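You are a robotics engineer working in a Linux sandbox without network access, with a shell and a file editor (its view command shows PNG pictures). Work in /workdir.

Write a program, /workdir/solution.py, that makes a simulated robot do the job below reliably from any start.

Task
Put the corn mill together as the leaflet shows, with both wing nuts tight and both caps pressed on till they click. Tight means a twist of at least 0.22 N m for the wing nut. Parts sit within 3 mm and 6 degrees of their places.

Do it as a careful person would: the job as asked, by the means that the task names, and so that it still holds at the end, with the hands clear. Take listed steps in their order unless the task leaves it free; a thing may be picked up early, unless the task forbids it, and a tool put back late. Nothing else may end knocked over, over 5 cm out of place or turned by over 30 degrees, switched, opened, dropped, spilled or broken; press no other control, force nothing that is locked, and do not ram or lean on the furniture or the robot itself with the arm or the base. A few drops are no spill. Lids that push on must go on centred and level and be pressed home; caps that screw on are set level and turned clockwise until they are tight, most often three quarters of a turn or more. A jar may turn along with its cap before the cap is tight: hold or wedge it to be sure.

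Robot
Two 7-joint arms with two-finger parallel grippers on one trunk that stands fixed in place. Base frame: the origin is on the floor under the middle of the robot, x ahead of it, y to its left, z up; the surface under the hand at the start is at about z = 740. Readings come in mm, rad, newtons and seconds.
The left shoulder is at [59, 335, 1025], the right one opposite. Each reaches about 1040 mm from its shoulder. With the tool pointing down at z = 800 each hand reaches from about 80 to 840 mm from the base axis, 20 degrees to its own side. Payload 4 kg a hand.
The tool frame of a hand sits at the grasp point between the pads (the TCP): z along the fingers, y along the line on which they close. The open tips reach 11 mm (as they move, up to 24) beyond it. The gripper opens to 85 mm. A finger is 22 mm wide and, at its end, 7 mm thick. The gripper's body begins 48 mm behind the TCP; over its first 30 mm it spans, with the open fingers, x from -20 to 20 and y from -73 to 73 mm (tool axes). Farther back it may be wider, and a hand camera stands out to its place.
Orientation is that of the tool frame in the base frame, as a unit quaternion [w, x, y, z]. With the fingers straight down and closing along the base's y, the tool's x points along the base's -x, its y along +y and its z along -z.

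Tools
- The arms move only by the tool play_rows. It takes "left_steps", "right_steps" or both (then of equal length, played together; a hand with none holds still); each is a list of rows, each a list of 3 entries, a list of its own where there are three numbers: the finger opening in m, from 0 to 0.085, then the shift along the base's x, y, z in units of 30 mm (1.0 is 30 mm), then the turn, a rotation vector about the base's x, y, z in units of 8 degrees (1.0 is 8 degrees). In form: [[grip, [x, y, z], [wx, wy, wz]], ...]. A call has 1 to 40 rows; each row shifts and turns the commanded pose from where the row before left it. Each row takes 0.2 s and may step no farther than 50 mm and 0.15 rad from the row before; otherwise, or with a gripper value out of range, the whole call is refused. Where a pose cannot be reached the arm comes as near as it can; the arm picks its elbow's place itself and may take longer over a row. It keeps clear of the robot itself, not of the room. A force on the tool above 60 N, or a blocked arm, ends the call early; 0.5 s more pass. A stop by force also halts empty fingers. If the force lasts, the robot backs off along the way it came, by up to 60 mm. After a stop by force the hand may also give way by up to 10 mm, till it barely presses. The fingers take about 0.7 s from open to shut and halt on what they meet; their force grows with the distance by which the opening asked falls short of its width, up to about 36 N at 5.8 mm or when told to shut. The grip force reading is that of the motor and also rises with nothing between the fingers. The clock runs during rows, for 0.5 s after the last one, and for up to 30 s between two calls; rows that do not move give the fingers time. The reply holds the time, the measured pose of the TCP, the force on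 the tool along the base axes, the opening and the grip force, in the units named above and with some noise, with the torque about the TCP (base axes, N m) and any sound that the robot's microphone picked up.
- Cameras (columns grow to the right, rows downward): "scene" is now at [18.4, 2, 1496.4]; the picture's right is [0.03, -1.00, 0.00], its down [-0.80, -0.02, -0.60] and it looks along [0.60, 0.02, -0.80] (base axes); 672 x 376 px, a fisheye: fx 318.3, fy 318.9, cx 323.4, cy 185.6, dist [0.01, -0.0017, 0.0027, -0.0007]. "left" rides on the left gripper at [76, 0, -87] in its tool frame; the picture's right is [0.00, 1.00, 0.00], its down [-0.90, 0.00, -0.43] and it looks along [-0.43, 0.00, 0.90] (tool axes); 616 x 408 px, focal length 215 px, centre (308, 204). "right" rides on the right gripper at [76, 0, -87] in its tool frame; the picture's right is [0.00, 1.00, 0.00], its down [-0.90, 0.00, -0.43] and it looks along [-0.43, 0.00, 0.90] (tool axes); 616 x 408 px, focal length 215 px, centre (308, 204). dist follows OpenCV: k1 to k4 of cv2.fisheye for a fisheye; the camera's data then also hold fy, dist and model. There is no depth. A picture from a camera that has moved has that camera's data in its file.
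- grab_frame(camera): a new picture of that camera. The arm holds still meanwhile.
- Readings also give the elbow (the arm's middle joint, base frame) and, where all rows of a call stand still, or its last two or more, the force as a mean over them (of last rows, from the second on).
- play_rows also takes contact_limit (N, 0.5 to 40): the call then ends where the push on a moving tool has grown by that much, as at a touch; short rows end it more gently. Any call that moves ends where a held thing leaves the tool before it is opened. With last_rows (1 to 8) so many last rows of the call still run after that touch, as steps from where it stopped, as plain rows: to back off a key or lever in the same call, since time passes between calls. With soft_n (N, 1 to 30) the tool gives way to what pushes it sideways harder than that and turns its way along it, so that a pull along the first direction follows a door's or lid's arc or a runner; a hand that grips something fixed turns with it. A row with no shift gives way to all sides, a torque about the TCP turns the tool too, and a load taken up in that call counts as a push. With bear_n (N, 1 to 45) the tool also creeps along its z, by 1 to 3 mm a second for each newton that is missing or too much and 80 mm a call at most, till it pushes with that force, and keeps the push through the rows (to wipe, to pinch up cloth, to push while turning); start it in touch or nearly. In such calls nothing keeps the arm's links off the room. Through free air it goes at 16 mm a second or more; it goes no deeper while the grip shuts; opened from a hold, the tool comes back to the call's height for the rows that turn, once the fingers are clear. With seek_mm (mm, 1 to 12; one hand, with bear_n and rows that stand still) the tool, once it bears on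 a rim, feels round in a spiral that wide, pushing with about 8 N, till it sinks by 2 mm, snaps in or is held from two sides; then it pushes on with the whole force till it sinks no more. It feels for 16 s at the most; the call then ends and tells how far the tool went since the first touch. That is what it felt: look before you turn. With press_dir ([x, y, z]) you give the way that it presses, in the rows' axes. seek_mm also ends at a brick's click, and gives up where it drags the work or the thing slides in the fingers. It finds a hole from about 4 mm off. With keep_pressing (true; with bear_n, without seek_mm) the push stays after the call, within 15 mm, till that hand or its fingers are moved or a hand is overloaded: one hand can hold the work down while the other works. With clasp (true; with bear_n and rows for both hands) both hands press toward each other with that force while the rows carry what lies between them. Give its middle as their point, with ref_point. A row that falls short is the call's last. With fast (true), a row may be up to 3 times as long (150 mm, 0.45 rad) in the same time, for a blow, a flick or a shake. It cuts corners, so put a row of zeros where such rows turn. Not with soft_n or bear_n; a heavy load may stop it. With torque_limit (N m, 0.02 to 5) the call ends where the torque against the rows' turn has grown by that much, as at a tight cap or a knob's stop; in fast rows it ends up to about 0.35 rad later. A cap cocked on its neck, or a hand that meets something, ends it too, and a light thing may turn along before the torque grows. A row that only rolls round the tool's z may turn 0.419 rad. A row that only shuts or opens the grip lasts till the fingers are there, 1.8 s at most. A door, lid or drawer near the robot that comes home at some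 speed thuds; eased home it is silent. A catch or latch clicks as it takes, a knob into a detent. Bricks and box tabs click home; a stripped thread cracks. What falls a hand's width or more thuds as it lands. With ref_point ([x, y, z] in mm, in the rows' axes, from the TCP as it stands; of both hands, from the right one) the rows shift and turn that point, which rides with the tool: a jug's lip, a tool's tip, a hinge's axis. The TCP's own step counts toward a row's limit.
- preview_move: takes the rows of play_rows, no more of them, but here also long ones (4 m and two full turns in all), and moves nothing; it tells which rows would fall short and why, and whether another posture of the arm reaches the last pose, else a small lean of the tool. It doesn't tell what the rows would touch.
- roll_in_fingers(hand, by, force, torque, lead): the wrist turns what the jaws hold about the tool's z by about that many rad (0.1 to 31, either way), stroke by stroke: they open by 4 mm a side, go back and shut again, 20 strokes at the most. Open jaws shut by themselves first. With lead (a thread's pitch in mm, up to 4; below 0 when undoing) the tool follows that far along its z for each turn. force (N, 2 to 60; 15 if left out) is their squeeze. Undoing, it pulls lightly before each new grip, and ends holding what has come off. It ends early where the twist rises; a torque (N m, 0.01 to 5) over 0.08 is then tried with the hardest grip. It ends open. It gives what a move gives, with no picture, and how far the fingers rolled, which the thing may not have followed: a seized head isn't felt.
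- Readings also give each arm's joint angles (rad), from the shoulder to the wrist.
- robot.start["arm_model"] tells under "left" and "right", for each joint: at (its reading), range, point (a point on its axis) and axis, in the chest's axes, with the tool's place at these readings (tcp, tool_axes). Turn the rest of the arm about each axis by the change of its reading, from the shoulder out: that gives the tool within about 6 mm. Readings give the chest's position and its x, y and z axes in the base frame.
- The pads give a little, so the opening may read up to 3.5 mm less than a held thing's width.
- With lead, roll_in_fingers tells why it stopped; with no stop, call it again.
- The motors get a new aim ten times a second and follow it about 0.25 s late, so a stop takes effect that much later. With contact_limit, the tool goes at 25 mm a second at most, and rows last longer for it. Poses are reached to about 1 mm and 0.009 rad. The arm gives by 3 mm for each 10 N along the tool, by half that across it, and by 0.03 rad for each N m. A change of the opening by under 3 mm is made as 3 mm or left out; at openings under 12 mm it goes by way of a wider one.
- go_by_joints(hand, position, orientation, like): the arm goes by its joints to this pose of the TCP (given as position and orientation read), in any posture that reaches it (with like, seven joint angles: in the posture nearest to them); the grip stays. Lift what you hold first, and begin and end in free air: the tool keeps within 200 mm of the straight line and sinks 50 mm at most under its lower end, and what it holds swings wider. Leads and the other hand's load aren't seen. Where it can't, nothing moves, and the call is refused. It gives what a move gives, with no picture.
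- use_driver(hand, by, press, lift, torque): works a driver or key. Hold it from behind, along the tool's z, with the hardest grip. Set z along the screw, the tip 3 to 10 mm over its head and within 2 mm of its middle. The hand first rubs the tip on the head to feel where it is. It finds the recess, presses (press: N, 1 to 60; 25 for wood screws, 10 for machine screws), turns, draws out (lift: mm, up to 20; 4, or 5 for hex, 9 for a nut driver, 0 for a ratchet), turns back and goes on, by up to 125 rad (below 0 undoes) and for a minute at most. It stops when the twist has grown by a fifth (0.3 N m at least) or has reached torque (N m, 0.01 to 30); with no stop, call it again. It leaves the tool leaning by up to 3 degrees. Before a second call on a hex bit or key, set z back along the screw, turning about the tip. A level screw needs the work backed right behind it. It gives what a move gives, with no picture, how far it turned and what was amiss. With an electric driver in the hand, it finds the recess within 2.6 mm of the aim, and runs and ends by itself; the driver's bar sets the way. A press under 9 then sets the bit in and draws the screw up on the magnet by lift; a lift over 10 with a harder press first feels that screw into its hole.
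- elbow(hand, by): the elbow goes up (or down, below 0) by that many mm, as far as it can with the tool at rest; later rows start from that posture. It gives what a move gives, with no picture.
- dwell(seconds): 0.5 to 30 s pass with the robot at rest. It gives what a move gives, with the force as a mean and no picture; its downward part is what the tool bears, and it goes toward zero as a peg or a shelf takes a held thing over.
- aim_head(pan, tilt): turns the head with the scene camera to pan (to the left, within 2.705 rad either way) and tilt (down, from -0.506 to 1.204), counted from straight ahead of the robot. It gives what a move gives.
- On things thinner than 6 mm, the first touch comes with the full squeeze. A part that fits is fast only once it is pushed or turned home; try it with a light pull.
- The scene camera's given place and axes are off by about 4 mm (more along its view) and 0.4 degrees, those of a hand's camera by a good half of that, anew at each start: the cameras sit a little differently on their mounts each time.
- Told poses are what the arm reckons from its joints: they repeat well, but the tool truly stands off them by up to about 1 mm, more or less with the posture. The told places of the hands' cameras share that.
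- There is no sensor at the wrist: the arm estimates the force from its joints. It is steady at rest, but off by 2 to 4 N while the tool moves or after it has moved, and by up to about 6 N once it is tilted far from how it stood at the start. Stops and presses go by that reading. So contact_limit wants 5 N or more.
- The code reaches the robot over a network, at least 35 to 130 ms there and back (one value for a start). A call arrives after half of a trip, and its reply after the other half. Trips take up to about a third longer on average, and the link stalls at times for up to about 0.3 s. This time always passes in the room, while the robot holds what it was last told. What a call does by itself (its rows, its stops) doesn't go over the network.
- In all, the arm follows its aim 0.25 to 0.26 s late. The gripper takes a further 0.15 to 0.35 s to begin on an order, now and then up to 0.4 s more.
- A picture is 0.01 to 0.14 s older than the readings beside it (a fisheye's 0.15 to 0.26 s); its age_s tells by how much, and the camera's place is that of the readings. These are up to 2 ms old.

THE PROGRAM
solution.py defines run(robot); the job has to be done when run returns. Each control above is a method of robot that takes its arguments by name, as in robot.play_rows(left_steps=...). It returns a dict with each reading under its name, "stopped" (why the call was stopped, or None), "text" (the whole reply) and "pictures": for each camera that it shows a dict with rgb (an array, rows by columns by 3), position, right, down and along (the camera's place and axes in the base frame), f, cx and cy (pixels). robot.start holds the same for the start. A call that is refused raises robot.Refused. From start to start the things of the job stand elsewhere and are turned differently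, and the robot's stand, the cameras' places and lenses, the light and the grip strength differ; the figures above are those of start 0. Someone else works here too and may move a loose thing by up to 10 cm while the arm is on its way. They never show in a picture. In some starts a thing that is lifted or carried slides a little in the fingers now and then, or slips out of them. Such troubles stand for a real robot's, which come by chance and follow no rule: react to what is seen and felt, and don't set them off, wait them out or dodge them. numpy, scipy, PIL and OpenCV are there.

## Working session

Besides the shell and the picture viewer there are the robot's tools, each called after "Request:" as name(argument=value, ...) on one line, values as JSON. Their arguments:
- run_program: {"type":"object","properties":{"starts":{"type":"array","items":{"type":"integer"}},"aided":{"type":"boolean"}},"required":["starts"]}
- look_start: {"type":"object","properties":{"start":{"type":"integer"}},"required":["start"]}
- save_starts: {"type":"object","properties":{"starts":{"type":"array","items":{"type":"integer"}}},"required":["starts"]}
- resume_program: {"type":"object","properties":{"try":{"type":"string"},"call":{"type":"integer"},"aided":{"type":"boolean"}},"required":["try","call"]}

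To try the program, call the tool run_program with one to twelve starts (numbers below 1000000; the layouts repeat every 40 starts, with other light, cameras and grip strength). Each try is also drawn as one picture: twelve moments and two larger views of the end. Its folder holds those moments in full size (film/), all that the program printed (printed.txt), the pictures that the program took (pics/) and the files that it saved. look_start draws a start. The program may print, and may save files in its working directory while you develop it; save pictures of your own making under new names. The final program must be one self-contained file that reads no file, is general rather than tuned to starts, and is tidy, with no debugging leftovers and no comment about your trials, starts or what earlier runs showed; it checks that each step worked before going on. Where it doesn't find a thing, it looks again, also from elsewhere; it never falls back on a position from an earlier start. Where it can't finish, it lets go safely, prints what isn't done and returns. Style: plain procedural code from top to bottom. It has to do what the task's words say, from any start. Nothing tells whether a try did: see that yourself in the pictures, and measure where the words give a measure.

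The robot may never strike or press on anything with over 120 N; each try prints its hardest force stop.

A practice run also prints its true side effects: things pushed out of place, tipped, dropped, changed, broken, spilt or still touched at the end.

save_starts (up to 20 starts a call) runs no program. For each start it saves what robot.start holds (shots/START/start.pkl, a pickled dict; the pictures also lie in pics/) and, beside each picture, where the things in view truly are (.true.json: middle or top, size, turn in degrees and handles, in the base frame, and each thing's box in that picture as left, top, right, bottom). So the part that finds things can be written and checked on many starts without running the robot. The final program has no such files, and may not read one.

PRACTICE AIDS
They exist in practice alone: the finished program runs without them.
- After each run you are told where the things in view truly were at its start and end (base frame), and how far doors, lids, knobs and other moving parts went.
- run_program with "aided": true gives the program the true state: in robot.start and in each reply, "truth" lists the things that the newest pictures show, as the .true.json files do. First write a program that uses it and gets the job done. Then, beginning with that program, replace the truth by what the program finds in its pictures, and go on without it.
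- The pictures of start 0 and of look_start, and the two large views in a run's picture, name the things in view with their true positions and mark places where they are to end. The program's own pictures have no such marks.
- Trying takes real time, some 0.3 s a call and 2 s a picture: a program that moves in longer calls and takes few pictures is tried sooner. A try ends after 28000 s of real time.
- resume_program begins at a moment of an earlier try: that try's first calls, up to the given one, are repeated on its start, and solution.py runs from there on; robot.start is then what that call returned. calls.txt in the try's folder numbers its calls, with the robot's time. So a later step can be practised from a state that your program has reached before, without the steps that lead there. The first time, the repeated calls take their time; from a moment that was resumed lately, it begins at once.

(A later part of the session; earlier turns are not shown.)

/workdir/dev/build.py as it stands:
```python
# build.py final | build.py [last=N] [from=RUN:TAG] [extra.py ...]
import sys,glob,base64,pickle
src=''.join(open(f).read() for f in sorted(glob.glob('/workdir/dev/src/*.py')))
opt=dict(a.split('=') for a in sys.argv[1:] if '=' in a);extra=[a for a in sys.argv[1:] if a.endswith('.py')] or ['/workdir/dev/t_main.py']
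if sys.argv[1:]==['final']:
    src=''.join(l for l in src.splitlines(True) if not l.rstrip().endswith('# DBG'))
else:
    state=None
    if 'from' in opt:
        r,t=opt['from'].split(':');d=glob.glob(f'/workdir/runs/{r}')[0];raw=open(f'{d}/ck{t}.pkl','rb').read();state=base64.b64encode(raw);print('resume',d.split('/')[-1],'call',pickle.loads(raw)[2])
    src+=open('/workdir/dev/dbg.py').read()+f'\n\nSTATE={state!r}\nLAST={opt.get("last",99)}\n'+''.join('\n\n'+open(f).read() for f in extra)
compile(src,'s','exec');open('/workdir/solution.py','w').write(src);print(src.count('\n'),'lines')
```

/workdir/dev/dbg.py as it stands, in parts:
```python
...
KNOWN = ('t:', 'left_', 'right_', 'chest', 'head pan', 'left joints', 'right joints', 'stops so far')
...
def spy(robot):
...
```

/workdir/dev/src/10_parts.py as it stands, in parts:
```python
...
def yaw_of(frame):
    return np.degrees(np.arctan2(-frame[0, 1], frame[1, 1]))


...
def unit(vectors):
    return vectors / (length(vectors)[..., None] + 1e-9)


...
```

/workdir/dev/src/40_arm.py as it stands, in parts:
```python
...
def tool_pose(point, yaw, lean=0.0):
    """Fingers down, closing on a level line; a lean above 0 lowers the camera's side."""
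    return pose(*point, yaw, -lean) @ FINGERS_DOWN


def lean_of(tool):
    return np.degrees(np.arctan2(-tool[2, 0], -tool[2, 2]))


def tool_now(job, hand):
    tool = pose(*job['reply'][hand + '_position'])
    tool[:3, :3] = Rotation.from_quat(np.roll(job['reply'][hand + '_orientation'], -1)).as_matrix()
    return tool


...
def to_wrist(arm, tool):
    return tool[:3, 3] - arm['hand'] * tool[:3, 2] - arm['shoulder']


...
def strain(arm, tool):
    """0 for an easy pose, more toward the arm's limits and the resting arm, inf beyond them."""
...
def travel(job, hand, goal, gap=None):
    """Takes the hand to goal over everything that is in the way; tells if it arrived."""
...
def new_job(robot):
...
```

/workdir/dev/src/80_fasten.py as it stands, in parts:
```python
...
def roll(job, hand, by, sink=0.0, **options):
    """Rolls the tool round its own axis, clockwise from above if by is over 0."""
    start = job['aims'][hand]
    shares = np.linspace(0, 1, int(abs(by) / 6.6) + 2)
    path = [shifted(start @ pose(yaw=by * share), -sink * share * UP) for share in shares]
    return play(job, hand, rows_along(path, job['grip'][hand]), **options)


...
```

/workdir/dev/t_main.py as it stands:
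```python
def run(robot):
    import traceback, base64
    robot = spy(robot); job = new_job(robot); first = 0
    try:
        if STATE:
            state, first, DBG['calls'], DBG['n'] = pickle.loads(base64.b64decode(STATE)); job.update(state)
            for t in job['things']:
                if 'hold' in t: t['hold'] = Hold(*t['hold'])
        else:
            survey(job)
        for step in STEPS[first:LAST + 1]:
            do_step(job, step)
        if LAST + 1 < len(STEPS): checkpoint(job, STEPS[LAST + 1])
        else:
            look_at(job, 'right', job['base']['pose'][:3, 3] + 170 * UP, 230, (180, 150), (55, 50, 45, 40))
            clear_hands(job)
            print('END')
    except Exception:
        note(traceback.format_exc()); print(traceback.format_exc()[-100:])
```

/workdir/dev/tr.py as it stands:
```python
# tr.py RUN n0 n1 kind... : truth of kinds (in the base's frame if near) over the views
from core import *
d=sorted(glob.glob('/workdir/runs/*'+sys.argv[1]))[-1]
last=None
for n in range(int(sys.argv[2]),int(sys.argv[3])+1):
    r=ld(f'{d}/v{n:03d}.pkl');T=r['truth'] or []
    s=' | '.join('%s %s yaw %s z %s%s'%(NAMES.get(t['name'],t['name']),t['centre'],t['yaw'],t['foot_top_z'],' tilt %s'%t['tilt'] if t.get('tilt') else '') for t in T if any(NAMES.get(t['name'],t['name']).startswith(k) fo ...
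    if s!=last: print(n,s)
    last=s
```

View /tmp/m.png

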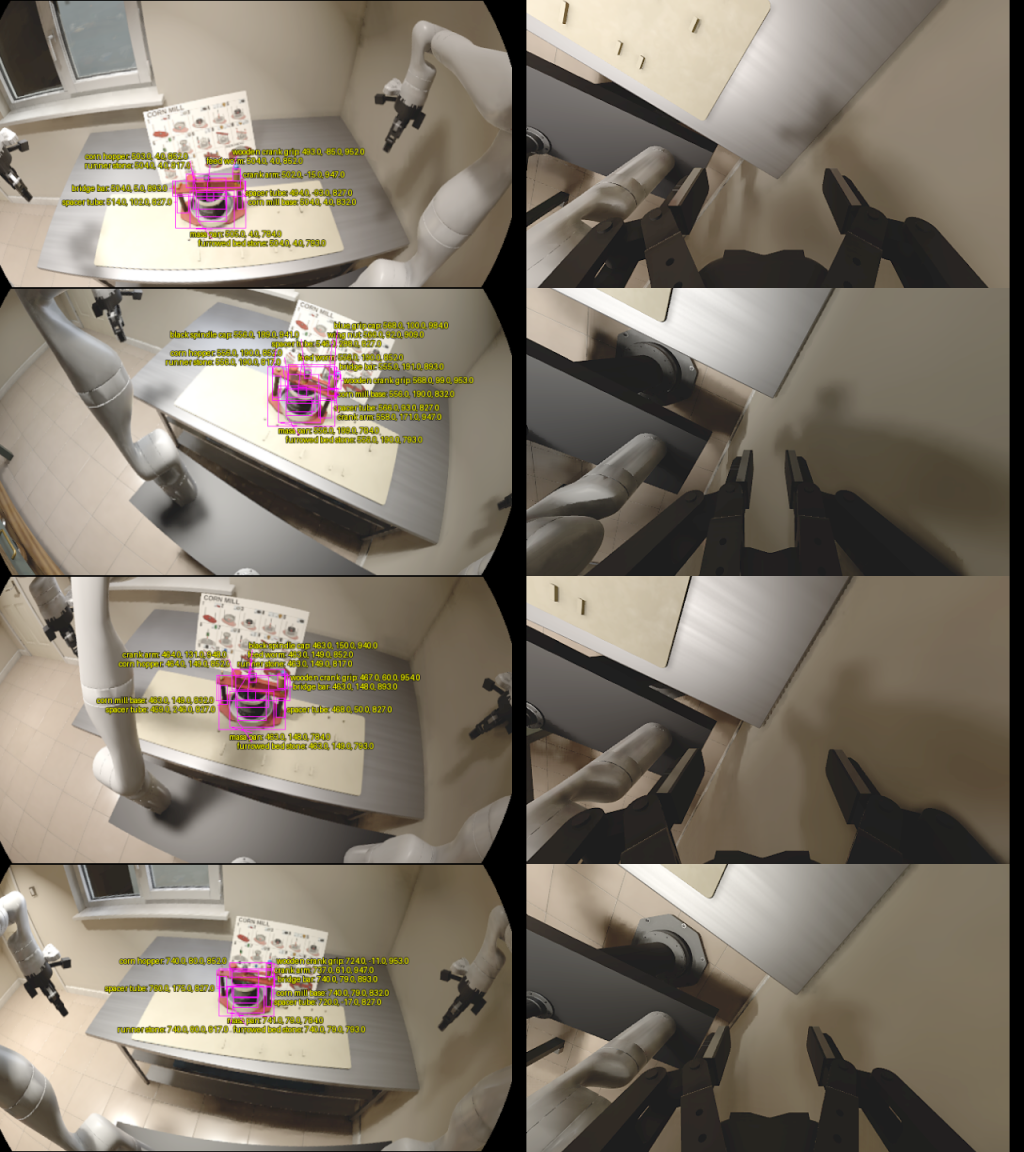

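```bash
cd /workdir/dev; for s in 11 4 6 8; do echo == $s; grep -B1 "travel short" ../runs/024_start$s/log.txt | grep -v "^--" | cut -c1-330 | head -12; done; grep -h "force on the tool" ../runs/02[1-4]*/log.txt | grep -v "as much as was asked" | cut -c1-250 | head -20
```

```text
== 11
mount right [ 0.06 -2.23 -2.4 ] [-0.08 -0.05 0.01] <555.2 190.5 750.0 yaw -84.0 tilt 0.0> [0.79 0.75 0.78 0.8 0.74 0.71 0.73 0.76]
   travel short right [ 8.9 31.5 -3.1] [-0. 0.5 -3.8] [0.469, 0.248, 1.182, 1.553, -0.237, 1.489, 1.311] [203. 10. 84. 47.] [194. 10. 85. 48.]
   plan crank 4.493 (left 22 0 0 0 42) <554.4 190.6 910.0 yaw -83.0 tilt 0.0>
   travel short right [ 4.4 22.9 -8.2] [ 2.9 -0.9 -4. ] [0.597, 0.339, 1.414, 1.574, -0.291, 1.491, 1.415] [207. 13. 84. 46.] [194. 10. 85. 48.]
   home 172 1.004
   travel short right [ 2.9 21.4 -5.7] [ 2.9 -0.2 -3. ] [0.588, 0.293, 1.361, 1.58, -0.251, 1.468, 1.358] [208. 13. 83. 45.] [194. 10. 85. 48.]
   swing -1.771
   travel short right [ 3.3 20.7 -4.9] [ 3.5 -0.1 -3.5] [0.588, 0.284, 1.346, 1.578, -0.234, 1.461, 1.347] [209. 13. 83. 46.] [194. 10. 85. 48.]
== 4
mount right [ 2.68 -1.37 6.32] [ 0.06 -0.02 -0.11] <462.9 148.6 750.0 yaw -87.1 tilt 0.0> [0.81 0.72 0.78 0.79 0.72 0.74 0.78 0.73]
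   travel short right [ 1.5 6.7 -1.5] [ 0.1 -0.1 -1.4] [-0.571, 0.169, -0.082, 1.504, 0.017, 1.471, 1.035] [197. 10. 85. 48.] [194. 10. 85. 48.]
   plan runner stone 7.203 (left 55 195 30 0 75) <462.4 148.4 798.0 yaw 2.9 tilt 0.0>
   travel short right [ 1.9 7. -0.4] [ 0.6 0.1 -0.9] [-0.508, 0.162, -0.009, 1.508, 0.007, 1.466, 1.037] [197. 10. 85. 48.] [194. 10. 85. 48.]
   plan black cap 4.154 (left 20.8 182.8 10 0 40.8) <463.5 148.4 932.0 yaw -12.0 tilt 0.0>
   travel short right [ 0.6 6.8 -0.8] [ 0.2 0.1 -1. ] [-0.578, 0.164, -0.089, 1.508, 0.017, 1.468, 1.028] [198. 10. 85. 48.] [194. 10. 85. 48.]
   sight black cap [162, 163] 0.5 [0.45 0.32] <271.5 -105.9 750.0 yaw 0.0 tilt 0.0> [ 0.4 -0.05 0. ]
   travel short right [-1.6 -5.6 0.6] [-0.3 -0.1 0.7] [0.08, 0.154, -0.867, 2.121, 0.14, 0.923, -1.04] [368. 13. 54. -68.] [363. 14. 54. -68.]
   plan black cap 4.141 (left 20.8 182.8 10 0 40.8) <463.5 148.4 932.0 yaw -12.0 tilt 0.0>
   travel short right [-3. 6.6 -1.4] [-0.1 0.2 -0.3] [-0.461, 0.154, 0.063, 1.524, -0.01, 1.463, 1.051] [200. 10. 85. 48.] [194. 10. 85. 48.]
    #622 1459 l  [ 292.6 617.6 1098.3] yaw 155.0 F [ 0.3 -2.7 -1.4] Tz -0.32 gap 85.2 | left hand out of reach, approached as far as the arm can: row 15 (row 15: joint 1 at its end (1 is at the shoulder); short by 13.0 mm and 0.035 rad)
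   travel short left [ 17. -31.6 -1.7] [-0.8 -0.7 -5. ] [-3.058, -0.494, -1.546, 1.517, -0.478, 1.618, 1.92] [207. 11. 85. -64.] [194. 10. 85. -75.]
== 6
    #705 1421 l  [571.5 113.2 952. ] yaw 178.7 F [ 0.4 0.6 -0.7] Tz -0.07 gap 85.1 | left hand out of reach, approached as far as the arm can: row 17 (row 17: joint 1 at its end (1 is at the shoulder); short by 24.0 mm and 0.035 rad)
   travel short left [-9.3 21.2 21.6] [0.2 1.4 1.2] [3.065, -1.155, 1.7, 0.925, 0.977, 1.876, -0.871] [76. 7. 92. 26.] [62. 7. 94. 28.]
    #707 1423 l  [572.7 112.3 950.2] yaw 179.2 F [-0.4 0. 1.3] Tz 0.04 gap 85.1 | left hand out of reach, approached as far as the arm can: row 1 (row 1: joint 1 at its end (1 is at the shoulder); short by 30.0 mm and 0.035 rad)
   travel short left [-8.1 20.3 19.8] [-0. 1.3 0.8] [3.067, -1.157, 1.703, 0.923, 0.977, 1.871, -0.878] [75. 7. 93. 26.] [62. 7. 94. 28.]
    #709 1425 l  [573.7 112.9 948.1] yaw 179.7 F [ 0. 0.2 -0.5] Tz -0.07 gap 85.1 | left hand out of reach, approached as far as the arm can: row 1 (row 1: joint 1 at its end (1 is at the shoulder); short by 28.0 mm and 0.017 rad)
   travel short left [-7.1 20.9 17.7] [0.5 1.4 0.3] [3.056, -1.161, 1.702, 0.932, 0.976, 1.861, -0.885] [77. 7. 92. 26.] [62. 7. 94. 28.]
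    #712 1426 l  [574.5 113.8 953.4] yaw 179.7 F [-1.5 -1.1 -0.3] Tz -0.1 gap 85.1 | left hand out of reach, approached as far as the arm can: row 1 (row 1: joint 1 at its end (1 is at the shoulder); short by 14.0 mm and 0.017 rad)
   travel short left [12.2 21.8 12.1] [ -21.2 -0.9 -178.4] [3.06, -1.154, 1.7, 0.918, 0.974, 1.871, -0.876] [75. 7. 93. 26.] [ 140. 14. 71. -145.]
    #714 1428 l  [574.2 115. 963.5] yaw -179.8 F [-0.9 -0.1 -1.1] Tz -0.11 gap 85.1 | left hand out of reach, approached as far as the arm can: row 1 (row 1: joint 1 at its end (1 is at the shoulder); short by 23.0 mm and 0.017 rad)
   travel short left [11.9 23. 22.2] [ 21. 0.9 178.6] [3.061, -1.141, 1.698, 0.901, 0.967, 1.888, -0.878] [72. 7. 94. 27.] [ 140. 14. 71. -145.]
    #716 1430 l  [574. 116.1 968.5] yaw -179.8 F [-0.5 0. -0.8] Tz -0.05 gap 85.1 | left hand out of reach, approached as far as the arm can: row 1 (row 1: joint 1 at its end (1 is at the shoulder); short by 19.0 mm and 0.017 rad)
   travel short left [11.7 24.1 27.2] [ 21. 0.9 178.6] [3.063, -1.136, 1.696, 0.89, 0.965, 1.897, -0.873] [71. 7. 95. 27.] [ 140. 14. 71. -145.]
== 8
mount right [ 1.31 -3.17 0.47] [-0.12 -0.11 -0.04] <604.7 162.2 750.0 yaw -77.9 tilt 0.0> [0.84 0.7 0.79 0.79 0.73 0.73 0.72 0.75]
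   travel short right [ 3.4 10.9 -1.7] [ 0.4 -0.1 -2.2] [-0.195, 0.161, 0.356, 1.524, -0.049, 1.466, 1.114] [197. 10. 85. 48.] [194. 10. 85. 48.]
    #550 1196 l  [536.2 -20.5 872.9] yaw -176.7 F [ 1.7 -1. 2.7] Tz -0.12 gap 40.9 | stopped in row 33 (left hand): the force on the tool passed its limit at 71 N (the readings are from after the stop); the commanded pose is now the measured one
    #559 1236 l  [526.8 -20.4 877.8] yaw 177.1 F [ 1.1 -2.3 -0.1] Tz -0.24 gap 40.3 | stopped in row 31 (left hand): the force on the tool passed its limit at 63 N (the readings are from after the stop); the commanded pose is now the measured one
    #578 1311 l  [543.4 47.3 950.9] yaw 95.4 F [-0.3 1.5 -0.4] Tz -0.08 gap 43.5 | stopped in row 32 (left hand): the force on the tool passed its limit at 69 N (the readings are from after the stop); the commanded pose is now the measured one
    #587 1352 l  [515.6 -4.5 918.7] yaw -177.0 F [-0.4 1.5 2.8] Tz -0.1 gap 43.5 | stopped in row 35 (left hand): the force on the tool passed its limit at 95 N (the readings are from after the stop); the commanded pose is now the measured one
    #601 1401 l  [566.1 10.9 915.1] yaw 95.8 F [0.1 0. 0.5] Tz 0 gap 40.3 | stopped in row 39 (left hand): the force on the tool passed its limit at 60 N (the readings are from after the stop); the commanded pose is now the measured one
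    #612 1444 l  [521.4 -13. 921.9] yaw -173.3 F [1.9 1.6 2.9] Tz -0.11 gap 41.2 | stopped in row 33 (left hand): the force on the tool passed its limit at 96 N (the readings are from after the stop); the commanded pose is now the measured one
```

```bash
cd /workdir/dev; cp -r src src_024; cat > t_x.py <<'E'
def swivel(job, hand):
    arm = job['arms'][hand]; w = to_wrist(arm, tool_now(job, hand)); e = np.array(job['reply'][hand + '_elbow']) - arm['shoulder']
    left = unit(np.array([-w[1], w[0], 0])); up = np.cross(unit(w), left)
    return round(np.degrees(np.arctan2(arm['side'] * e @ left, e @ up)))
def run(robot):
    robot = spy(robot); job = new_job(robot); rng = np.random.default_rng(1); hand = 'left'
    def show(tag): print(tag, job['reply']['t'], 'sw', swivel(job, hand), np.round(job['reply'][hand + '_joint angles'], 2), tool_now(job, hand)[:3, 3].round(1), round(yaw_of(tool_now(job, hand))), round(lean_of(tool_now(job, hand))))
    travel(job, 'right', tool_pose((380, -450, 1100), -150))
    show('start')
    for i in range(36):
        while True:
            g = tool_pose((rng.uniform(280, 650), rng.uniform(-50, 500), rng.uniform(960, 1050)), rng.uniform(0, 360), rng.choice([0, 0, 10, -10, 20, -20, 30, -30]))
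            if strain(job['arms'][hand], g) < 2: break
        travel(job, hand, g); show('go')
        if i >= 16 and abs(job['reply'][hand + '_joint angles'][2]) > 0.45:
            job['reply'] = robot.elbow(hand=hand, by=200); show('  elbow')
            print([l for l in job['reply']['text'].split('\n') if l and not l.startswith(KNOWN)])
    travel(job, hand, tool_pose((550, 100, 980), 250)); show('go')
    for i in range(4):
        roll(job, hand, 194); show('roll'); roll(job, hand, -194); show('back')
E
python3 build.py t_x.py
```

```text
2277 lines
```

Request:
run_program(starts=[0], aided=true)

```text
start 0: the program ran to its end; ended at 292 s after 62 calls; force stops 0; side effects: none; picture: runs/025_start0/film.png
truly, at the start (base frame, mm): corn mill base middle [671.0, 63.0, 832.0], turned -86.0 degrees; masa pan middle [670.0, 478.0, 768.0], turned 22.0 degrees; furrowed bed stone middle [695.0, 262.0, 769.0], turned -86.0 degrees; bronze bush middle [577.0, 116.0, 760.0], turned 92.0 degrees; bronze bush middle [574.0, 76.0, 760.0], turned 81.0 degrees; steel spindle middle [733.0, -103.0, 822.0], turned -86.0 degrees; runner stone middle [502.0, 435.0, 769.0], turned 15.0 degrees; feed worm middle [561.0, 176.0, 765.0], turned -114.0 degrees; corn hopper middle [480.0, 277.0, 780.0], turned -142.0 degrees; spacer tube middle [737.0, -163.0, 811.0], turned -86.0 degrees; spacer tube middle [740.0, -218.0, 811.0], turned -86.0 degrees; bridge bar middle [503.0, 31.0, 762.0], turned -86.0 degrees; washer middle [515.0, -148.0, 758.0], turned -86.0 degrees; washer middle [518.0, -198.0, 758.0], turned -86.0 degrees; crank arm middle [658.0, -192.0, 788.0], turned -86.0 degrees; wooden crank grip middle [736.0, -309.0, 772.0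], turned 32.0 degrees
truly, at the end (base frame, mm): corn mill base middle [671.0, 63.0, 832.0], turned -86.0 degrees; masa pan middle [670.0, 478.0, 768.0], turned 22.0 degrees; furrowed bed stone middle [695.0, 262.0, 769.0], turned -86.0 degrees; bronze bush middle [577.0, 116.0, 760.0], turned 92.0 degrees; bronze bush middle [574.0, 76.0, 760.0], turned 81.0 degrees; steel spindle middle [733.0, -103.0, 822.0], turned -86.0 degrees; runner stone middle [502.0, 435.0, 769.0], turned 15.0 degrees; feed worm middle [561.0, 176.0, 765.0], turned -114.0 degrees; corn hopper middle [480.0, 277.0, 780.0], turned -142.0 degrees; spacer tube middle [737.0, -163.0, 811.0], turned -86.0 degrees; spacer tube middle [740.0, -218.0, 811.0], turned -86.0 degrees; bridge bar middle [503.0, 31.0, 762.0], turned -86.0 degrees; washer middle [515.0, -148.0, 758.0], turned -86.0 degrees; washer middle [518.0, -198.0, 758.0], turned -86.0 degrees; crank arm middle [658.0, -192.0, 788.0], turned -86.0 degrees; wooden crank grip middle [736.0, -309.0, 772.0], turned 32.0 degrees
 the arm can: row 1']
go 178.8 sw -9 [ 0.21  0.62  0.28  1.26 -0.04  1.4   0.81] [562.8 334.4 971.6] 135 10
go 182.2 sw -4 [ 0.6   0.12  0.53  1.92  0.05  0.98 -0.64] [ 435.8  315.2 1001.5] -149 -10
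  elbow 183.0 sw -4 [ 0.6   0.12  0.53  1.92  0.05  0.98 -0.63] [ 435.8  315.3 1001.2] -149 -10
['left hand out of reach, approached as far as the arm can: row 1']
go 187.0 sw 0 [ 0.75  0.03  0.09  2.11 -0.26  0.71  0.68] [320.7  61.6 986.1] 114 -20
go 193.4 sw -24 [ 0.06  0.47  0.82  1.44 -0.5   1.46 -1.03] [ 493.1  484.3 1029. ] -75 10
  elbow 195.5 sw -3 [-0.36  0.4   0.14  1.43 -0.23  1.37 -1.27] [ 493.   484.4 1029.3] -75 10
['left hand out of reach, approached as far as the arm can: row 1']
go 197.6 sw 2 [-0.02  0.52 -0.04  1.19 -0.14  1.5  -1.19] [ 560.5  277.4 1041.9] -112 10
go 204.8 sw 1 [ 0.08  0.02 -0.74  2.15  0.43  1.05  1.26] [308.8 219.6 979.1] 48 20
  elbow 205.7 sw 1 [ 0.07  0.03 -0.74  2.14  0.43  1.05  1.26] [308.9 219.7 979. ] 48 20
['left hand out of reach, approached as far as the arm can: row 1']
go 214.0 sw 1 [-0.5   0.41 -0.02  1.68 -0.5   1.29 -1.  ] [467.7 382.1 986.4] -83 30
go 220.3 sw 2 [-0.46  0.1  -0.32  2.    0.42  1.13  1.23] [334.8 480.6 995.4] 106 20
go 224.3 sw 35 [ 0.03  0.89 -0.71  0.83  0.01  1.5   1.45] [ 592.7   19.1 1025.8] 68 -30
  elbow 226.4 sw 5 [ 0.25  0.8  -0.08  0.84 -0.46  1.55  1.68] [ 592.5   19.  1026. ] 68 -30
['left hand out of reach, approached as far as the arm can: row 1']
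go 229.2 sw -6 [ 0.19  0.37  0.28  1.54 -0.11  1.25  1.31] [ 511.2  332.2 1006.8] 111 0
go 231.1 sw 0 [ 0.14  0.01  0.31  2.09 -0.37  0.86  1.13] [412.6 302.8 994.9] 137 -20
go 233.7 sw 1 [ 0.59  0.08 -0.11  1.84  0.22  1.51  0.6 ] [ 286.9  221.5 1047.5] 103 20
go 239.3 sw -14 [ 0.65  0.61  0.4   1.25 -0.24  1.32 -1.48] [550.2 100.  979.7] -110 0
roll 245.8 sw 16 [ 0.23  0.64 -0.39  1.22  0.23  1.33  1.56] [550.   99.9 980.1] 56 0
back 252.4 sw -15 [ 0.66  0.62  0.42  1.24 -0.25  1.33 -1.48] [550.3 100.1 980.4] -110 0
roll 259.0 sw 16 [ 0.22  0.64 -0.4   1.22  0.24  1.33  1.56] [550.1 100.1 980.4] 56 0
back 265.5 sw -14 [ 0.66  0.62  0.41  1.24 -0.24  1.34 -1.48] [550.2 100.2 980.7] -110 0
roll 272.1 sw 15 [ 0.23  0.64 -0.38  1.22  0.23  1.33  1.57] [549.8 100.3 980.7] 56 0
back 278.7 sw -13 [ 0.65  0.61  0.4   1.25 -0.23  1.32 -1.49] [549.4 100.3 980.2] -110 0
roll 285.2 sw 16 [ 0.22  0.64 -0.4   1.23  0.24  1.32  1.56] [549.9 100.3 980.3] 56 0
back 291.8 sw -14 [ 0.67  0.61  0.42  1.25 -0.24  1.33 -1.48] [549.6 100.2 980.5] -110 0
```

```bash
cd /workdir/dev; grep -v "^\[" ../runs/025_start0/printed.txt | head -32
```

```text
start 5.6 sw 23 [-0.24  0.46 -0.78  1.4   0.32  1.41  2.6 ] [ 499.7  213.9 1045. ] 0 0
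go 17.9 sw -13 [ 0.06  0.39  0.56  1.67 -0.22  1.14 -2.26] [469.2 472.2 972.8] -19 0
go 23.5 sw -1 [-0.17  0.35  0.05  1.6  -0.03  1.36 -0.08] [436.7 404.5 996.8] -162 10
go 26.9 sw 1 [-0.26 -0.17  0.11  2.15 -0.17  1.13  1.51] [ 290.2  364.1 1008.2] 119 -10
go 29.5 sw 7 [ 0.34  0.58 -0.18  1.46  0.15  1.64  0.07] [391.8 199.  972.4] 145 30
go 32.3 sw 4 [ 0.2   0.13 -0.41  1.82 -0.09  1.08  0.81] [ 355.2   94.3 1027.5] 101 -10
go 36.1 sw -4 [-0.19  0.6   0.12  1.11 -0.08  1.27  0.04] [ 642.9  479.5 1025.5] -165 -10
go 40.0 sw 4 [ 0.58  0.4  -0.1   1.36 -0.08  1.5  -0.77] [ 381.9   37.3 1047. ] -174 10
go 45.4 sw -13 [ 0.26  0.39  0.53  1.52 -0.21  1.29 -2.32] [ 510.6  376.9 1014.9] -30 0
go 56.6 sw 0 [ 0.13  0.03 -0.1   2.   -0.11  1.25  2.56] [ 294.8  241.2 1001.2] 23 -10
go 66.9 sw -29 [ 0.51  0.84  0.68  0.96 -0.18  1.66 -2.1 ] [595.6 275.8 982.4] -58 -20
go 76.5 sw 6 [ 0.23  0.26 -0.33  1.7   0.46  1.2   1.49] [ 467.9  230.9 1028.1] 53 20
go 84.8 sw -12 [-0.16  0.49  0.42  1.62 -0.74  1.29 -1.06] [532.7 382.9 977.2] -71 30
go 97.5 sw 6 [-0.18  0.09 -1.07  1.99  0.15  0.59  3.03] [ 351.3   -5.  1037.6] -50 30
go 108.0 sw -7 [ 1.04  0.49  0.28  1.65  0.43  1.13 -1.92] [455.  100.7 961.1] -128 -30
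go 113.8 sw 24 [-0.66  0.69 -0.59  1.24  0.04  1.44  1.94] [545.9 409.7 985.3] 77 -20
go 117.8 sw 5 [-0.49  0.41 -0.16  1.65 -0.13  0.78  0.54] [577.5 479.8 974.4] 174 -20
go 124.0 sw 36 [ 0.01  0.9  -0.71  0.73  0.44  1.79  2.51] [ 611.   182.1 1012.9] 9 -10
  elbow 125.5 sw 21 [ 0.09  0.85 -0.42  0.73  0.23  1.76  2.61] [ 611.1  182.1 1013. ] 9 -10
go 133.6 sw -19 [ 0.39  0.52  0.61  1.32 -0.03  1.16 -0.87] [ 620.2  405.1 1039.3] -122 -20
  elbow 134.8 sw -13 [ 0.28  0.5   0.43  1.31  0.09  1.16 -0.96] [ 620.3  405.2 1039.4] -122 -20
go 137.8 sw -3 [ 0.22  0.06  0.57  2.06 -0.24  1.02 -1.61] [370.8 372.9 978.9] -61 10
  elbow 138.7 sw -3 [ 0.22  0.06  0.57  2.05 -0.24  1.02 -1.61] [371.  372.6 978.4] -61 10
go 145.5 sw 10 [ 0.42  0.76 -0.2   0.91  0.14  1.48  0.56] [585.3  40.3 992.8] 114 0
go 150.1 sw 35 [ 0.26  0.97 -0.66  0.65  0.3   1.9   2.41] [535.   48.4 995. ] 2 -20
  elbow 151.7 sw 13 [ 0.38  0.92 -0.22  0.66 -0.02  1.88  2.56] [535.5  47.9 994.7] 2 -20
go 156.8 sw -10 [ 0.87  0.61  0.3   1.14 -0.14  1.59  0.16] [ 436.6    8.1 1016.5] 137 10
go 163.4 sw -32 [ 0.62  0.53  1.06  1.57 -0.65  1.28 -1.76] [548.8 310.  999. ] -48 10
  elbow 165.3 sw -12 [ 0.28  0.4   0.48  1.56 -0.37  1.15 -2.01] [548.5 310.  999.2] -48 10
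go 173.9 sw 25 [-0.12  0.72 -0.58  1.1   0.02  1.4   1.56] [ 580.4  138.4 1008.5] 71 -20
  elbow 175.6 sw 6 [ 0.09  0.66 -0.13  1.11 -0.27  1.43  1.75] [ 580.2  138.5 1008.5] 70 -20
go 178.8 sw -9 [ 0.21  0.62  0.28  1.26 -0.04  1.4   0.81] [562.8 334.4 971.6] 135 10
```

```bash
cd /workdir/dev; W=190 ./st 024_start10 13 60 | grep -v "inf None" | head -24;  python3 tr.py 024_start10 100 125 "wing nut" crank blue | cut -c1-330; echo; W=190 ./st 024_start6 14 40 | grep -v "inf None" | head -24; W=190 ./st 024_start6 13 12 | grep -v "inf None"
```

```text
== step 13 wing nut call 320 t 639.3
   plan wing nut 6.661 (right 37 90 20 0 57) <584.6 153.2 907.2 yaw -7.5>
   sight wing nut [110] 1.33 [0.64] <527.3 -309.9 750.0 yaw 12.6> [-0.76 -0.1 0. ]
      askew wing nut 1.367 1.363 0.114 <527.2 -309.9 750.0 yaw 12.6 tilt 0.7>
   sight wing nut [110, 111] 1.37 [0.64 0.67] <527.2 -310.1 750.0 yaw 12.8> [-0.1 -0.12 0. ]
   gripped wing nut 112 37 moved [-0.59 -0.1 -0. ] held [11.18 0.11 36.27] 0.69
    #330 658 r  [ 527. -311.9 802.2] yaw 102.7 F [-0.8 1.2 0.5] Tz -0.03 gap 0 | STOP3: the held thing left the tool
TROUBLE the wing nut slipped out of the fingers 113
TROUBLE no hand can bring the wing nut to its place 114
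TROUBLE no hand can bring the wing nut to its place 115
TROUBLE no hand can bring the wing nut to its place 116
TROUBLE no hand can bring the wing nut to its place 117
100 crank [513.0, -191.0, 788.0] yaw -97.0 z [750.0, 825.0] | wing nut [646.0, -313.0, 748.0] yaw 80.0 z [735.0, 761.0] tilt 90
101 crank [513.0, -191.0, 788.0] yaw -97.0 z [750.0, 825.0]
102 crank [513.0, -191.0, 788.0] yaw -97.0 z [750.0, 825.0] | wing nut [646.0, -313.0, 748.0] yaw 80.0 z [735.0, 761.0] tilt 90 | wing nut [527.0, -310.0, 760.0] yaw -167.0 z [750.0, 770.0]
103 crank [513.0, -191.0, 788.0] yaw -97.0 z [750.0, 825.0]
104 crank [513.0, -191.0, 788.0] yaw -97.0 z [750.0, 825.0] | wing nut [646.0, -313.0, 748.0] yaw 80.0 z [735.0, 761.0] tilt 90 | wing nut [527.0, -310.0, 760.0] yaw -167.0 z [750.0, 770.0]
107 crank [513.0, -191.0, 788.0] yaw -97.0 z [750.0, 825.0]
108 crank [513.0, -191.0, 788.0] yaw -97.0 z [750.0, 825.0] | wing nut [646.0, -313.0, 748.0] yaw 80.0 z [735.0, 761.0] tilt 90
109 crank [513.0, -191.0, 788.0] yaw -97.0 z [750.0, 825.0]

== step 14 wing nut call 448 t 875.4
   seek wing nut [ 391.32 -286.62 750. ] [137, 138, 139] (1.263 <403.0 -293.7 750.0 yaw 150.4>)
   plan wing nut 5.7 (right 16.8 0 20 0 36.8) <500.1 -7.9 907.2 yaw 137.6>
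   sight wing nut [140] 1.43 [0.69] <403.3 -293.9 750.0 yaw 150.6> [ 0.3 -0.19 0. ]
      askew wing nut 1.368 1.372 0.4466 <403.1 -293.7 749.8 yaw 150.8 tilt 0.7>
   sight wing nut [140, 141] 1.37 [0.69 0.63] <403.5 -294.0 750.0 yaw 150.6> [ 0.12 -0.05 0. ]
   gripped wing nut 142 16.6 moved [ 0.3 0.13 -0. ] held [ 7.04 0.41 27.45] 0.39
== step 14h wing nut call 464 t 904.4
   load 143 slide 0 gain 0 
   measured base 143 [-0.41 1.12 0. ] <495.2 91.2 750.0 yaw -87.6> 0.62
   post [-0.14 -0.05] 0.42
    #468 912.2 r cont=9 [502. -9.1 935.2] yaw 137.3 F [ 1.1 -0.4 -0.5] Tz 0.16 gap 16.6 | STOP13: force
   lower 157.2 -> 157 [ 0.53 -0.76]
   load 144 slide -0.5 gain 0 
   measured base 145 [0.29 0.28 0. ] <495.4 91.4 750.0 yaw -87.8> 0.68
   post [ 0.06 -0.25] 0.13
   measured wing nut 145 [ 1.13 -0.86 0. ] <98.9 1.1 157.2 yaw -135.6> 0.54
   home 145 1.126
    #476 920.9 r torq=0.38 [500.1 -7. 934.1] yaw 119.7 F [-0.4 -0.1 -0.5] Tz 0.08 gap 20 | 
   nut 146 <500.3 -7.6 906.1 yaw 136.0> 0.53
    #482 939.1 r torq=0.38 [499.7 -7.3 933.1] yaw 119.6 F [-1. -0.7 -0.3] Tz -0.04 gap 20.4 | 
   nut 147 <500.3 -7.6 905.1 yaw 152.0> 0.47
    #488 955.9 r torq=0.38 [499.7 -7.1 931.9] yaw 119.7 F [-0.2 0.4 -0.5] Tz 0.12 gap 19.6 | 
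   nut 148 <500.3 -7.6 904.6 yaw 152.0> 0.47
== step 13 wing nut call 291 t 519.8
   plan wing nut 5.961 (left 37 270 -10 0 57) <490.7 189.6 907.2 yaw 152.7>
   sight wing nut [103] 1.11 [0.53] <391.5 -286.5 750.0 yaw 156.8> [0.33 0.3 0. ]
      askew wing nut 1.272 1.275 0.3131 <391.6 -286.7 749.8 yaw 156.6 tilt 0.6>
   sight wing nut [103, 104] 1.27 [0.53 0.69] <391.5 -286.6 750.0 yaw 156.8> [ 0.05 -0.1 0. ]
   gripped wing nut 105 35.9 moved [ 0.14 0.07 -0. ] held [-7.56 0.19 37.76] 0.6
    #300 531.5 l  [ 391. -287.4 804.2] yaw 66.7 F [-0.1 1.5 0.5] Tz -0.16 gap 0 | STOP3: the held thing left the tool
TROUBLE the wing nut slipped out of the fingers 106Traceback (most recent call last):
  File "/workdir/dev/tr.py", line 6, in <module>
    r=ld(f'{d}/v{n:03d}.pkl');T=r['truth'] or []
  File "/workdir/dev/core.py", line 12, in ld
    def ld(f): return pickle.load(open(f,'rb'))
                                  ~~~~^^^^^^^^
FileNotFoundError: [Errno 2] No such file or directory: '/workdir/runs/024_start10/v118.pkl'
```

```bash
cd /workdir/dev; for s in 0 1 4 6 7 9 11; do echo == $s; ./lg 024_start$s | awk '/^== step 16/{on=1} on' | grep -E "^== step 1[678] |heard|TROUBLE|SLID" | sed -E 's/hardest press[^\/]*//; s/went: \[[^]]*\]//; s/ yaw [-0-9.]+ F/ F/; s/Tz [-0-9.]+//' | cut -c1-150; done
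```

```text
== 0
== step 16 black cap call 575 t 1233
    #601 1288 l bear=20 [673.1 63.9 972.7] F [ 0.2 0.9 19.5]  gap 0 | heard: snap
== step 17 grip call 603 t 1292
== step 18 blue cap call 630 t 1351
    #658 1407 r bear=10 [ 673.2 -28.8 1010.3] F [ 0.6 -1.3 8.7]  gap 0 | heard: pop
    #660 1410 r bear=20 [ 673.9 -28.7 1008.7] F [-0.2 -3.7 19.6]  gap 0 | heard: snap
    #669 1433 l bear=20 [672.2 65.8 972.2] F [-0.5 1.8 19.3]  gap 0 | heard: snap
== 1
== step 16 black cap call 640 t 1409
    #662 1444 r bear=15 [505.4 5.9 972.5] F [ 0.6 -0.9 15.6]  gap 0 | heard: snap / 
== step 17 grip call 664 t 1448
== step 18 blue cap call 688 t 1488
    #718 1539 r bear=25 [ 496.6 -84.1 1010.7] F [-1.6 -6.1 24.8]  gap 0 | heard: snap / 
== 4
== step 16 black cap call 578 t 1360
    #615 1442 l bear=25 [465.7 147.3 972.4] F [-3.4 -1. 24.9]  gap 0 | heard: snap
== step 17 grip call 617 t 1446
== step 18 blue cap call 648 t 1497
    #679 1561 r bear=15 [ 469. 56.7 1009.5] F [-0.5 -6.9 15.1]  gap 0 | heard: pop
    #680 1563 r bear=20 [ 469.6 55.9 1008.7] F [-1. -8.7 19.9]  gap 0 | heard: snap
    #681 1566 r  [ 467.3 60. 1021. ] F [-1.6 -1.9 0.2]  gap 0 | heard: snap
== 6
== step 16 black cap call 586 t 1196
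    #611 1240 r bear=25 [497.3 92. 972.1] F [-3.6 -2.9 24.5]  gap 0 | heard: snap
== step 17 grip call 613 t 1244
== step 18 blue cap call 640 t 1297
    #687 1381 r  [499.8 4.5 999.4] F [ 0.2 -1.4 -2.4]  gap 26.6 | heard: thud
TROUBLE the blue cap is not on its seat 194
    #795 1595 l bear=15 [ 502.9 -0.9 1009.9] F [-0.2 -1.8 14.3]  gap 0 | heard: pop
    #797 1599 l bear=25 [ 503.6 -1.2 1008.6] F [-0.1 -1.2 23.1]  gap 0 | heard: snap
    #798 1601 l  [ 502.2 1.1 1018.3] F [ 1.6 -0.4 1.2]  gap 0 | heard: snap
== 7
== step 16 black cap call 560 t 1215
   load 160 slide 3.5 gain 0.23 SLID
    #584 1253 r bear=25 [526. 89.3 972.6] F [-2.5 -3.8 25.4]  gap 0 | heard: snap
== step 17 grip call 586 t 1257
== step 18 blue cap call 611 t 1309
   load 179 slide -12 gain 0.24 SLID
    #633 1354 r  [ 520.6 -4. 1001. ] F [ 1.3 -3.5 5.4]  gap 14.7 | heard: pop
    #634 1355 r  [ 520.2 0.4 1025.6] F [ 0.2 -1.9 1.8]  gap 14.7 | heard: snap
    #636 1360 r  [ 520.8 0.4 1008.8] F [-0.4 -1.6 0.9]  gap 26.9 | heard: thud, thud
TROUBLE the blue cap is not on its seat 183
    #762 1686 l cont=9 [ 520.4 -2.2 1003.7] F [-1.3 -1.5 1.1]  gap 14.7 | heard: pop / STOP17: force
    #770 1696 l bear=10 [ 519.7 -4.1 1012.5] F [-0.9 -2.7 9.3]  gap 0 | heard: pop
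    #771 1698 l bear=15 [ 520. -4.7 1011.2] F [-2.7 -1.2 15.2]  gap 0 | heard: snap
    #772 1701 l  [ 520.9 -1.2 1025.8] F [ 0.6 0.6 -2. ]  gap 0 | heard: snap
== 9
== step 16 black cap call 547 t 1169
    #573 1219 r bear=25 [483.3 95.8 972.7] F [-4.7 -5.7 24.3]  gap 0 | heard: snap
== step 17 grip call 575 t 1223
    #598 1270 r bear=10 seek=4 [487.9 -0.8 969.9] F [-1. 0.1 2.7]  gap 23.2 |  / heard: pop / STOP3: it sank and bears again, or is held from two side
    #599 1271 r  [487.9 -0.5 968.1] F [-0.9 0.4 1. ]  gap 36.4 | heard: snap
== step 18 blue cap call 602 t 1274
    #622 1318 r cont=9 [ 488.4 5.2 1002.6] F [-0.5 -0.5 1.4]  gap 14.8 | heard: pop / STOP14: force
    #624 1319 r  [ 488.2 6.1 1002.5] F [-1.1 0.4 0.3]  gap 26.8 | heard: snap
    #629 1328 r cont=8 [ 488.6 6.4 1015.4] F [-1.2 0.3 0.7]  gap 0 | heard: pop / STOP10: force
    #635 1338 r bear=35 [ 492.2 4.7 1008.2] F [-1.1 -7. 34.3]  gap 0 | heard: snap
    #644 1356 r bear=25 [484.9 96.7 972.1] F [-2. -0.2 25.9]  gap 0 | heard: snap
== 11
== step 16 black cap call 566 t 1185
    #589 1224 l bear=20 [555.7 190.8 972.3] F [-0.2 1.6 20.2]  gap 0 | heard: snap
== step 17 grip call 591 t 1229
== step 18 blue cap call 615 t 1269
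    #646 1334 l bear=20 [ 567.7 97.7 1012.1] F [-1.5 2. 21.7]  gap 0 | heard: snap
```

```bash
cd /workdir/dev; for d in ../runs/02[0-4]*; do grep -A2 -H -E "gripped wing nut [0-9]+ 3" $d/log.txt | sed -E 's/..\/runs\///; s/\/log.txt//' | cut -c1-170; done; echo; grep -H "left the tool" ../runs/02[0-4]*/log.txt | sed -E 's/..\/runs\///; s/\/log.txt//; s/F \[.*gap/gap/' | cut -c1-150; grep -H "slipped" ../runs/0*/log.txt | sed -E 's/..\/runs\///; s/\/log.txt//' | grep TROUBLE; grep -h "found wing nut" ../runs/02[14]*/log.txt | cut -c1-110 | grep -v "tilt 0.0"
```

```text
023_start6:   gripped wing nut 105 37.4 moved [ 0.61 0.57 -0. ] held [-7.13 0.24 35.61] 0.5
023_start6-== step 13h wing nut call 307 t 543.5
023_start6-   load 106 slide 0 gain 0 
--
023_start6:   gripped wing nut 124 38.1 moved [-0.76 0.2 -0.24] held [-10.71 -0.04 17.55] 0.24
023_start6-   load 125 slide 0.5 gain 0 
023_start6-    #423 819.9 r cont=9 [349.8 221.2 777.7] yaw -90.2 F [-0.9 -0.9 3.2] Tz 0.2 gap 38.1 | 
024_start10:   gripped wing nut 112 37 moved [-0.59 -0.1 -0. ] held [11.18 0.11 36.27] 0.69
024_start10-    #330 658 r  [ 527. -311.9 802.2] yaw 102.7 F [-0.8 1.2 0.5] Tz -0.03 gap 0 | stopped in row 3 (right hand): the held thing left the tool; the commanded po
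024_start10-TROUBLE the wing nut slipped out of the fingers 113
024_start6:   gripped wing nut 105 35.9 moved [ 0.14 0.07 -0. ] held [-7.56 0.19 37.76] 0.6
024_start6-    #300 531.5 l  [ 391. -287.4 804.2] yaw 66.7 F [-0.1 1.5 0.5] Tz -0.16 gap 0 | stopped in row 3 (left hand): the held thing left the tool; the commanded pos
024_start6-TROUBLE the wing nut slipped out of the fingers 106
--
024_start6:   gripped wing nut 109 38.1 moved [-0.28 -0.23 0.03] held [-10.25 0.34 16.75] 0.29
024_start6-   load 110 slide 1 gain 0 
024_start6-    #315 562.3 r cont=9 [330. 219. 776.9] yaw -90.9 F [ 0.1 -0.6 0.9] Tz -0.03 gap 38.1 | 
024_start7:   gripped wing nut 112 37.6 moved [ 0.09 -0.17 0. ] held [-0.17 0.01 35. ] 0.49
024_start7-== step 13h wing nut call 324 t 644.1
024_start7-   load 113 slide 0.5 gain 0 
024_start9:   gripped wing nut 129 37.2 moved [-0.02 -0.3 0. ] held [ 6.91 0.17 36.25] 0.59
024_start9-== step 14h wing nut call 425 t 872.5
024_start9-   load 130 slide 0.5 gain 0 

021_start0:    #121 230 l  [508.5 438.1 838.2] yaw -149.1 gap 4.4 | stopped in row 6 (left hand): the held thing left the tool; the commanded pose is 
021_start0:    #350 607.9 r  [ 522.4 -196.9 777. ] yaw -176.0 gap 8.8 | stopped in row 1 (right hand): the held thing left the tool; the commanded pos
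021_start2:    #120 228.8 l  [325.7 504.6 925.4] yaw -131.7 gap 0 | stopped in row 4 (left hand): the held thing left the tool; the commanded pose is 
021_start7:    #233 457.1 r  [437.2 140. 951.5] yaw -19.1 gap 0 | stopped in row 5 (right hand): the held thing left the tool; the commanded pose is n
023_start19:    #199 399.3 l  [ 713.4 -113.8 1082.8] yaw 130.4 gap 0 | heard: thud / stopped in row 7 (left hand): the held thing left the tool; the c
023_start19:    #561 1417 r  [ 646.7 -282.9 954.7] yaw -31.7 gap 0 | heard: thud / stopped in row 5 (right hand): the held thing left the tool; the co
023_start19:    #681 1724 l  [ 642.5 -150.4 821.3] yaw 82.8 gap 0 | stopped in row 6 (left hand): the held thing left the tool; the commanded pose is 
023_start6:    #433 840.8 l  [348.1 237.7 775.6] yaw -95.4 gap 0 | stopped in row 1 (left hand): the held thing left the tool; the commanded pose is n
024_start0:    #57 132.9 l  [603.6 509.8 824.1] yaw 63.9 gap 0 | stopped in row 6 (left hand): the held thing left the tool; the commanded pose is now
024_start10:    #44 110.7 l  [637.2 495.6 960.9] yaw 53.6 gap 0 | stopped in row 5 (left hand): the held thing left the tool; the commanded pose is no
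024_start10:    #330 658 r  [ 527. -311.9 802.2] yaw 102.7 gap 0 | stopped in row 3 (right hand): the held thing left the tool; the commanded pose is 
024_start2:    #82 173.1 l  [517.4 127.9 886.5] yaw 119.2 gap 0 | stopped in row 8 (left hand): the held thing left the tool; the commanded pose is no
024_start2:    #97 191.2 l cont=9 [517.9 126.7 855.1] yaw 124.8 gap 0 | stopped in row 1 (left hand): the held thing left the tool; the commanded pose
024_start6:    #300 531.5 l  [ 391. -287.4 804.2] yaw 66.7 gap 0 | stopped in row 3 (left hand): the held thing left the tool; the commanded pose is n
021_start0:TROUBLE the runner stone slipped out of the fingers
021_start2:TROUBLE the runner stone slipped out of the fingers
021_start7:TROUBLE the bush slipped out of the fingers
023_start19:TROUBLE the tube slipped out of the fingers 71
023_start19:TROUBLE the wing nut slipped out of the fingers 185
023_start19:TROUBLE the crank slipped out of the fingers 211
024_start0:TROUBLE the pan slipped out of the fingers 24
024_start10:TROUBLE the pan slipped out of the fingers 20
024_start10:TROUBLE the wing nut slipped out of the fingers 113
024_start2:TROUBLE the bush slipped out of the fingers 32
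024_start2:TROUBLE the bush slipped out of the fingers 37
024_start6:TROUBLE the wing nut slipped out of the fingers 106
found wing nut 0.621 <648.0 -310.7 748.2 yaw -97.6 tilt 90.1> [355.24 107.77 -1.77]
found wing nut 0.8597 <633.2 -182.5 753.7 yaw 87.5 tilt 126.0> [279. 134.15 -2.15]
```

```bash
cd /workdir/dev; python3 vw.py 024_start10 110 111 112 113 104: 108:
```

```text
(no output)
```

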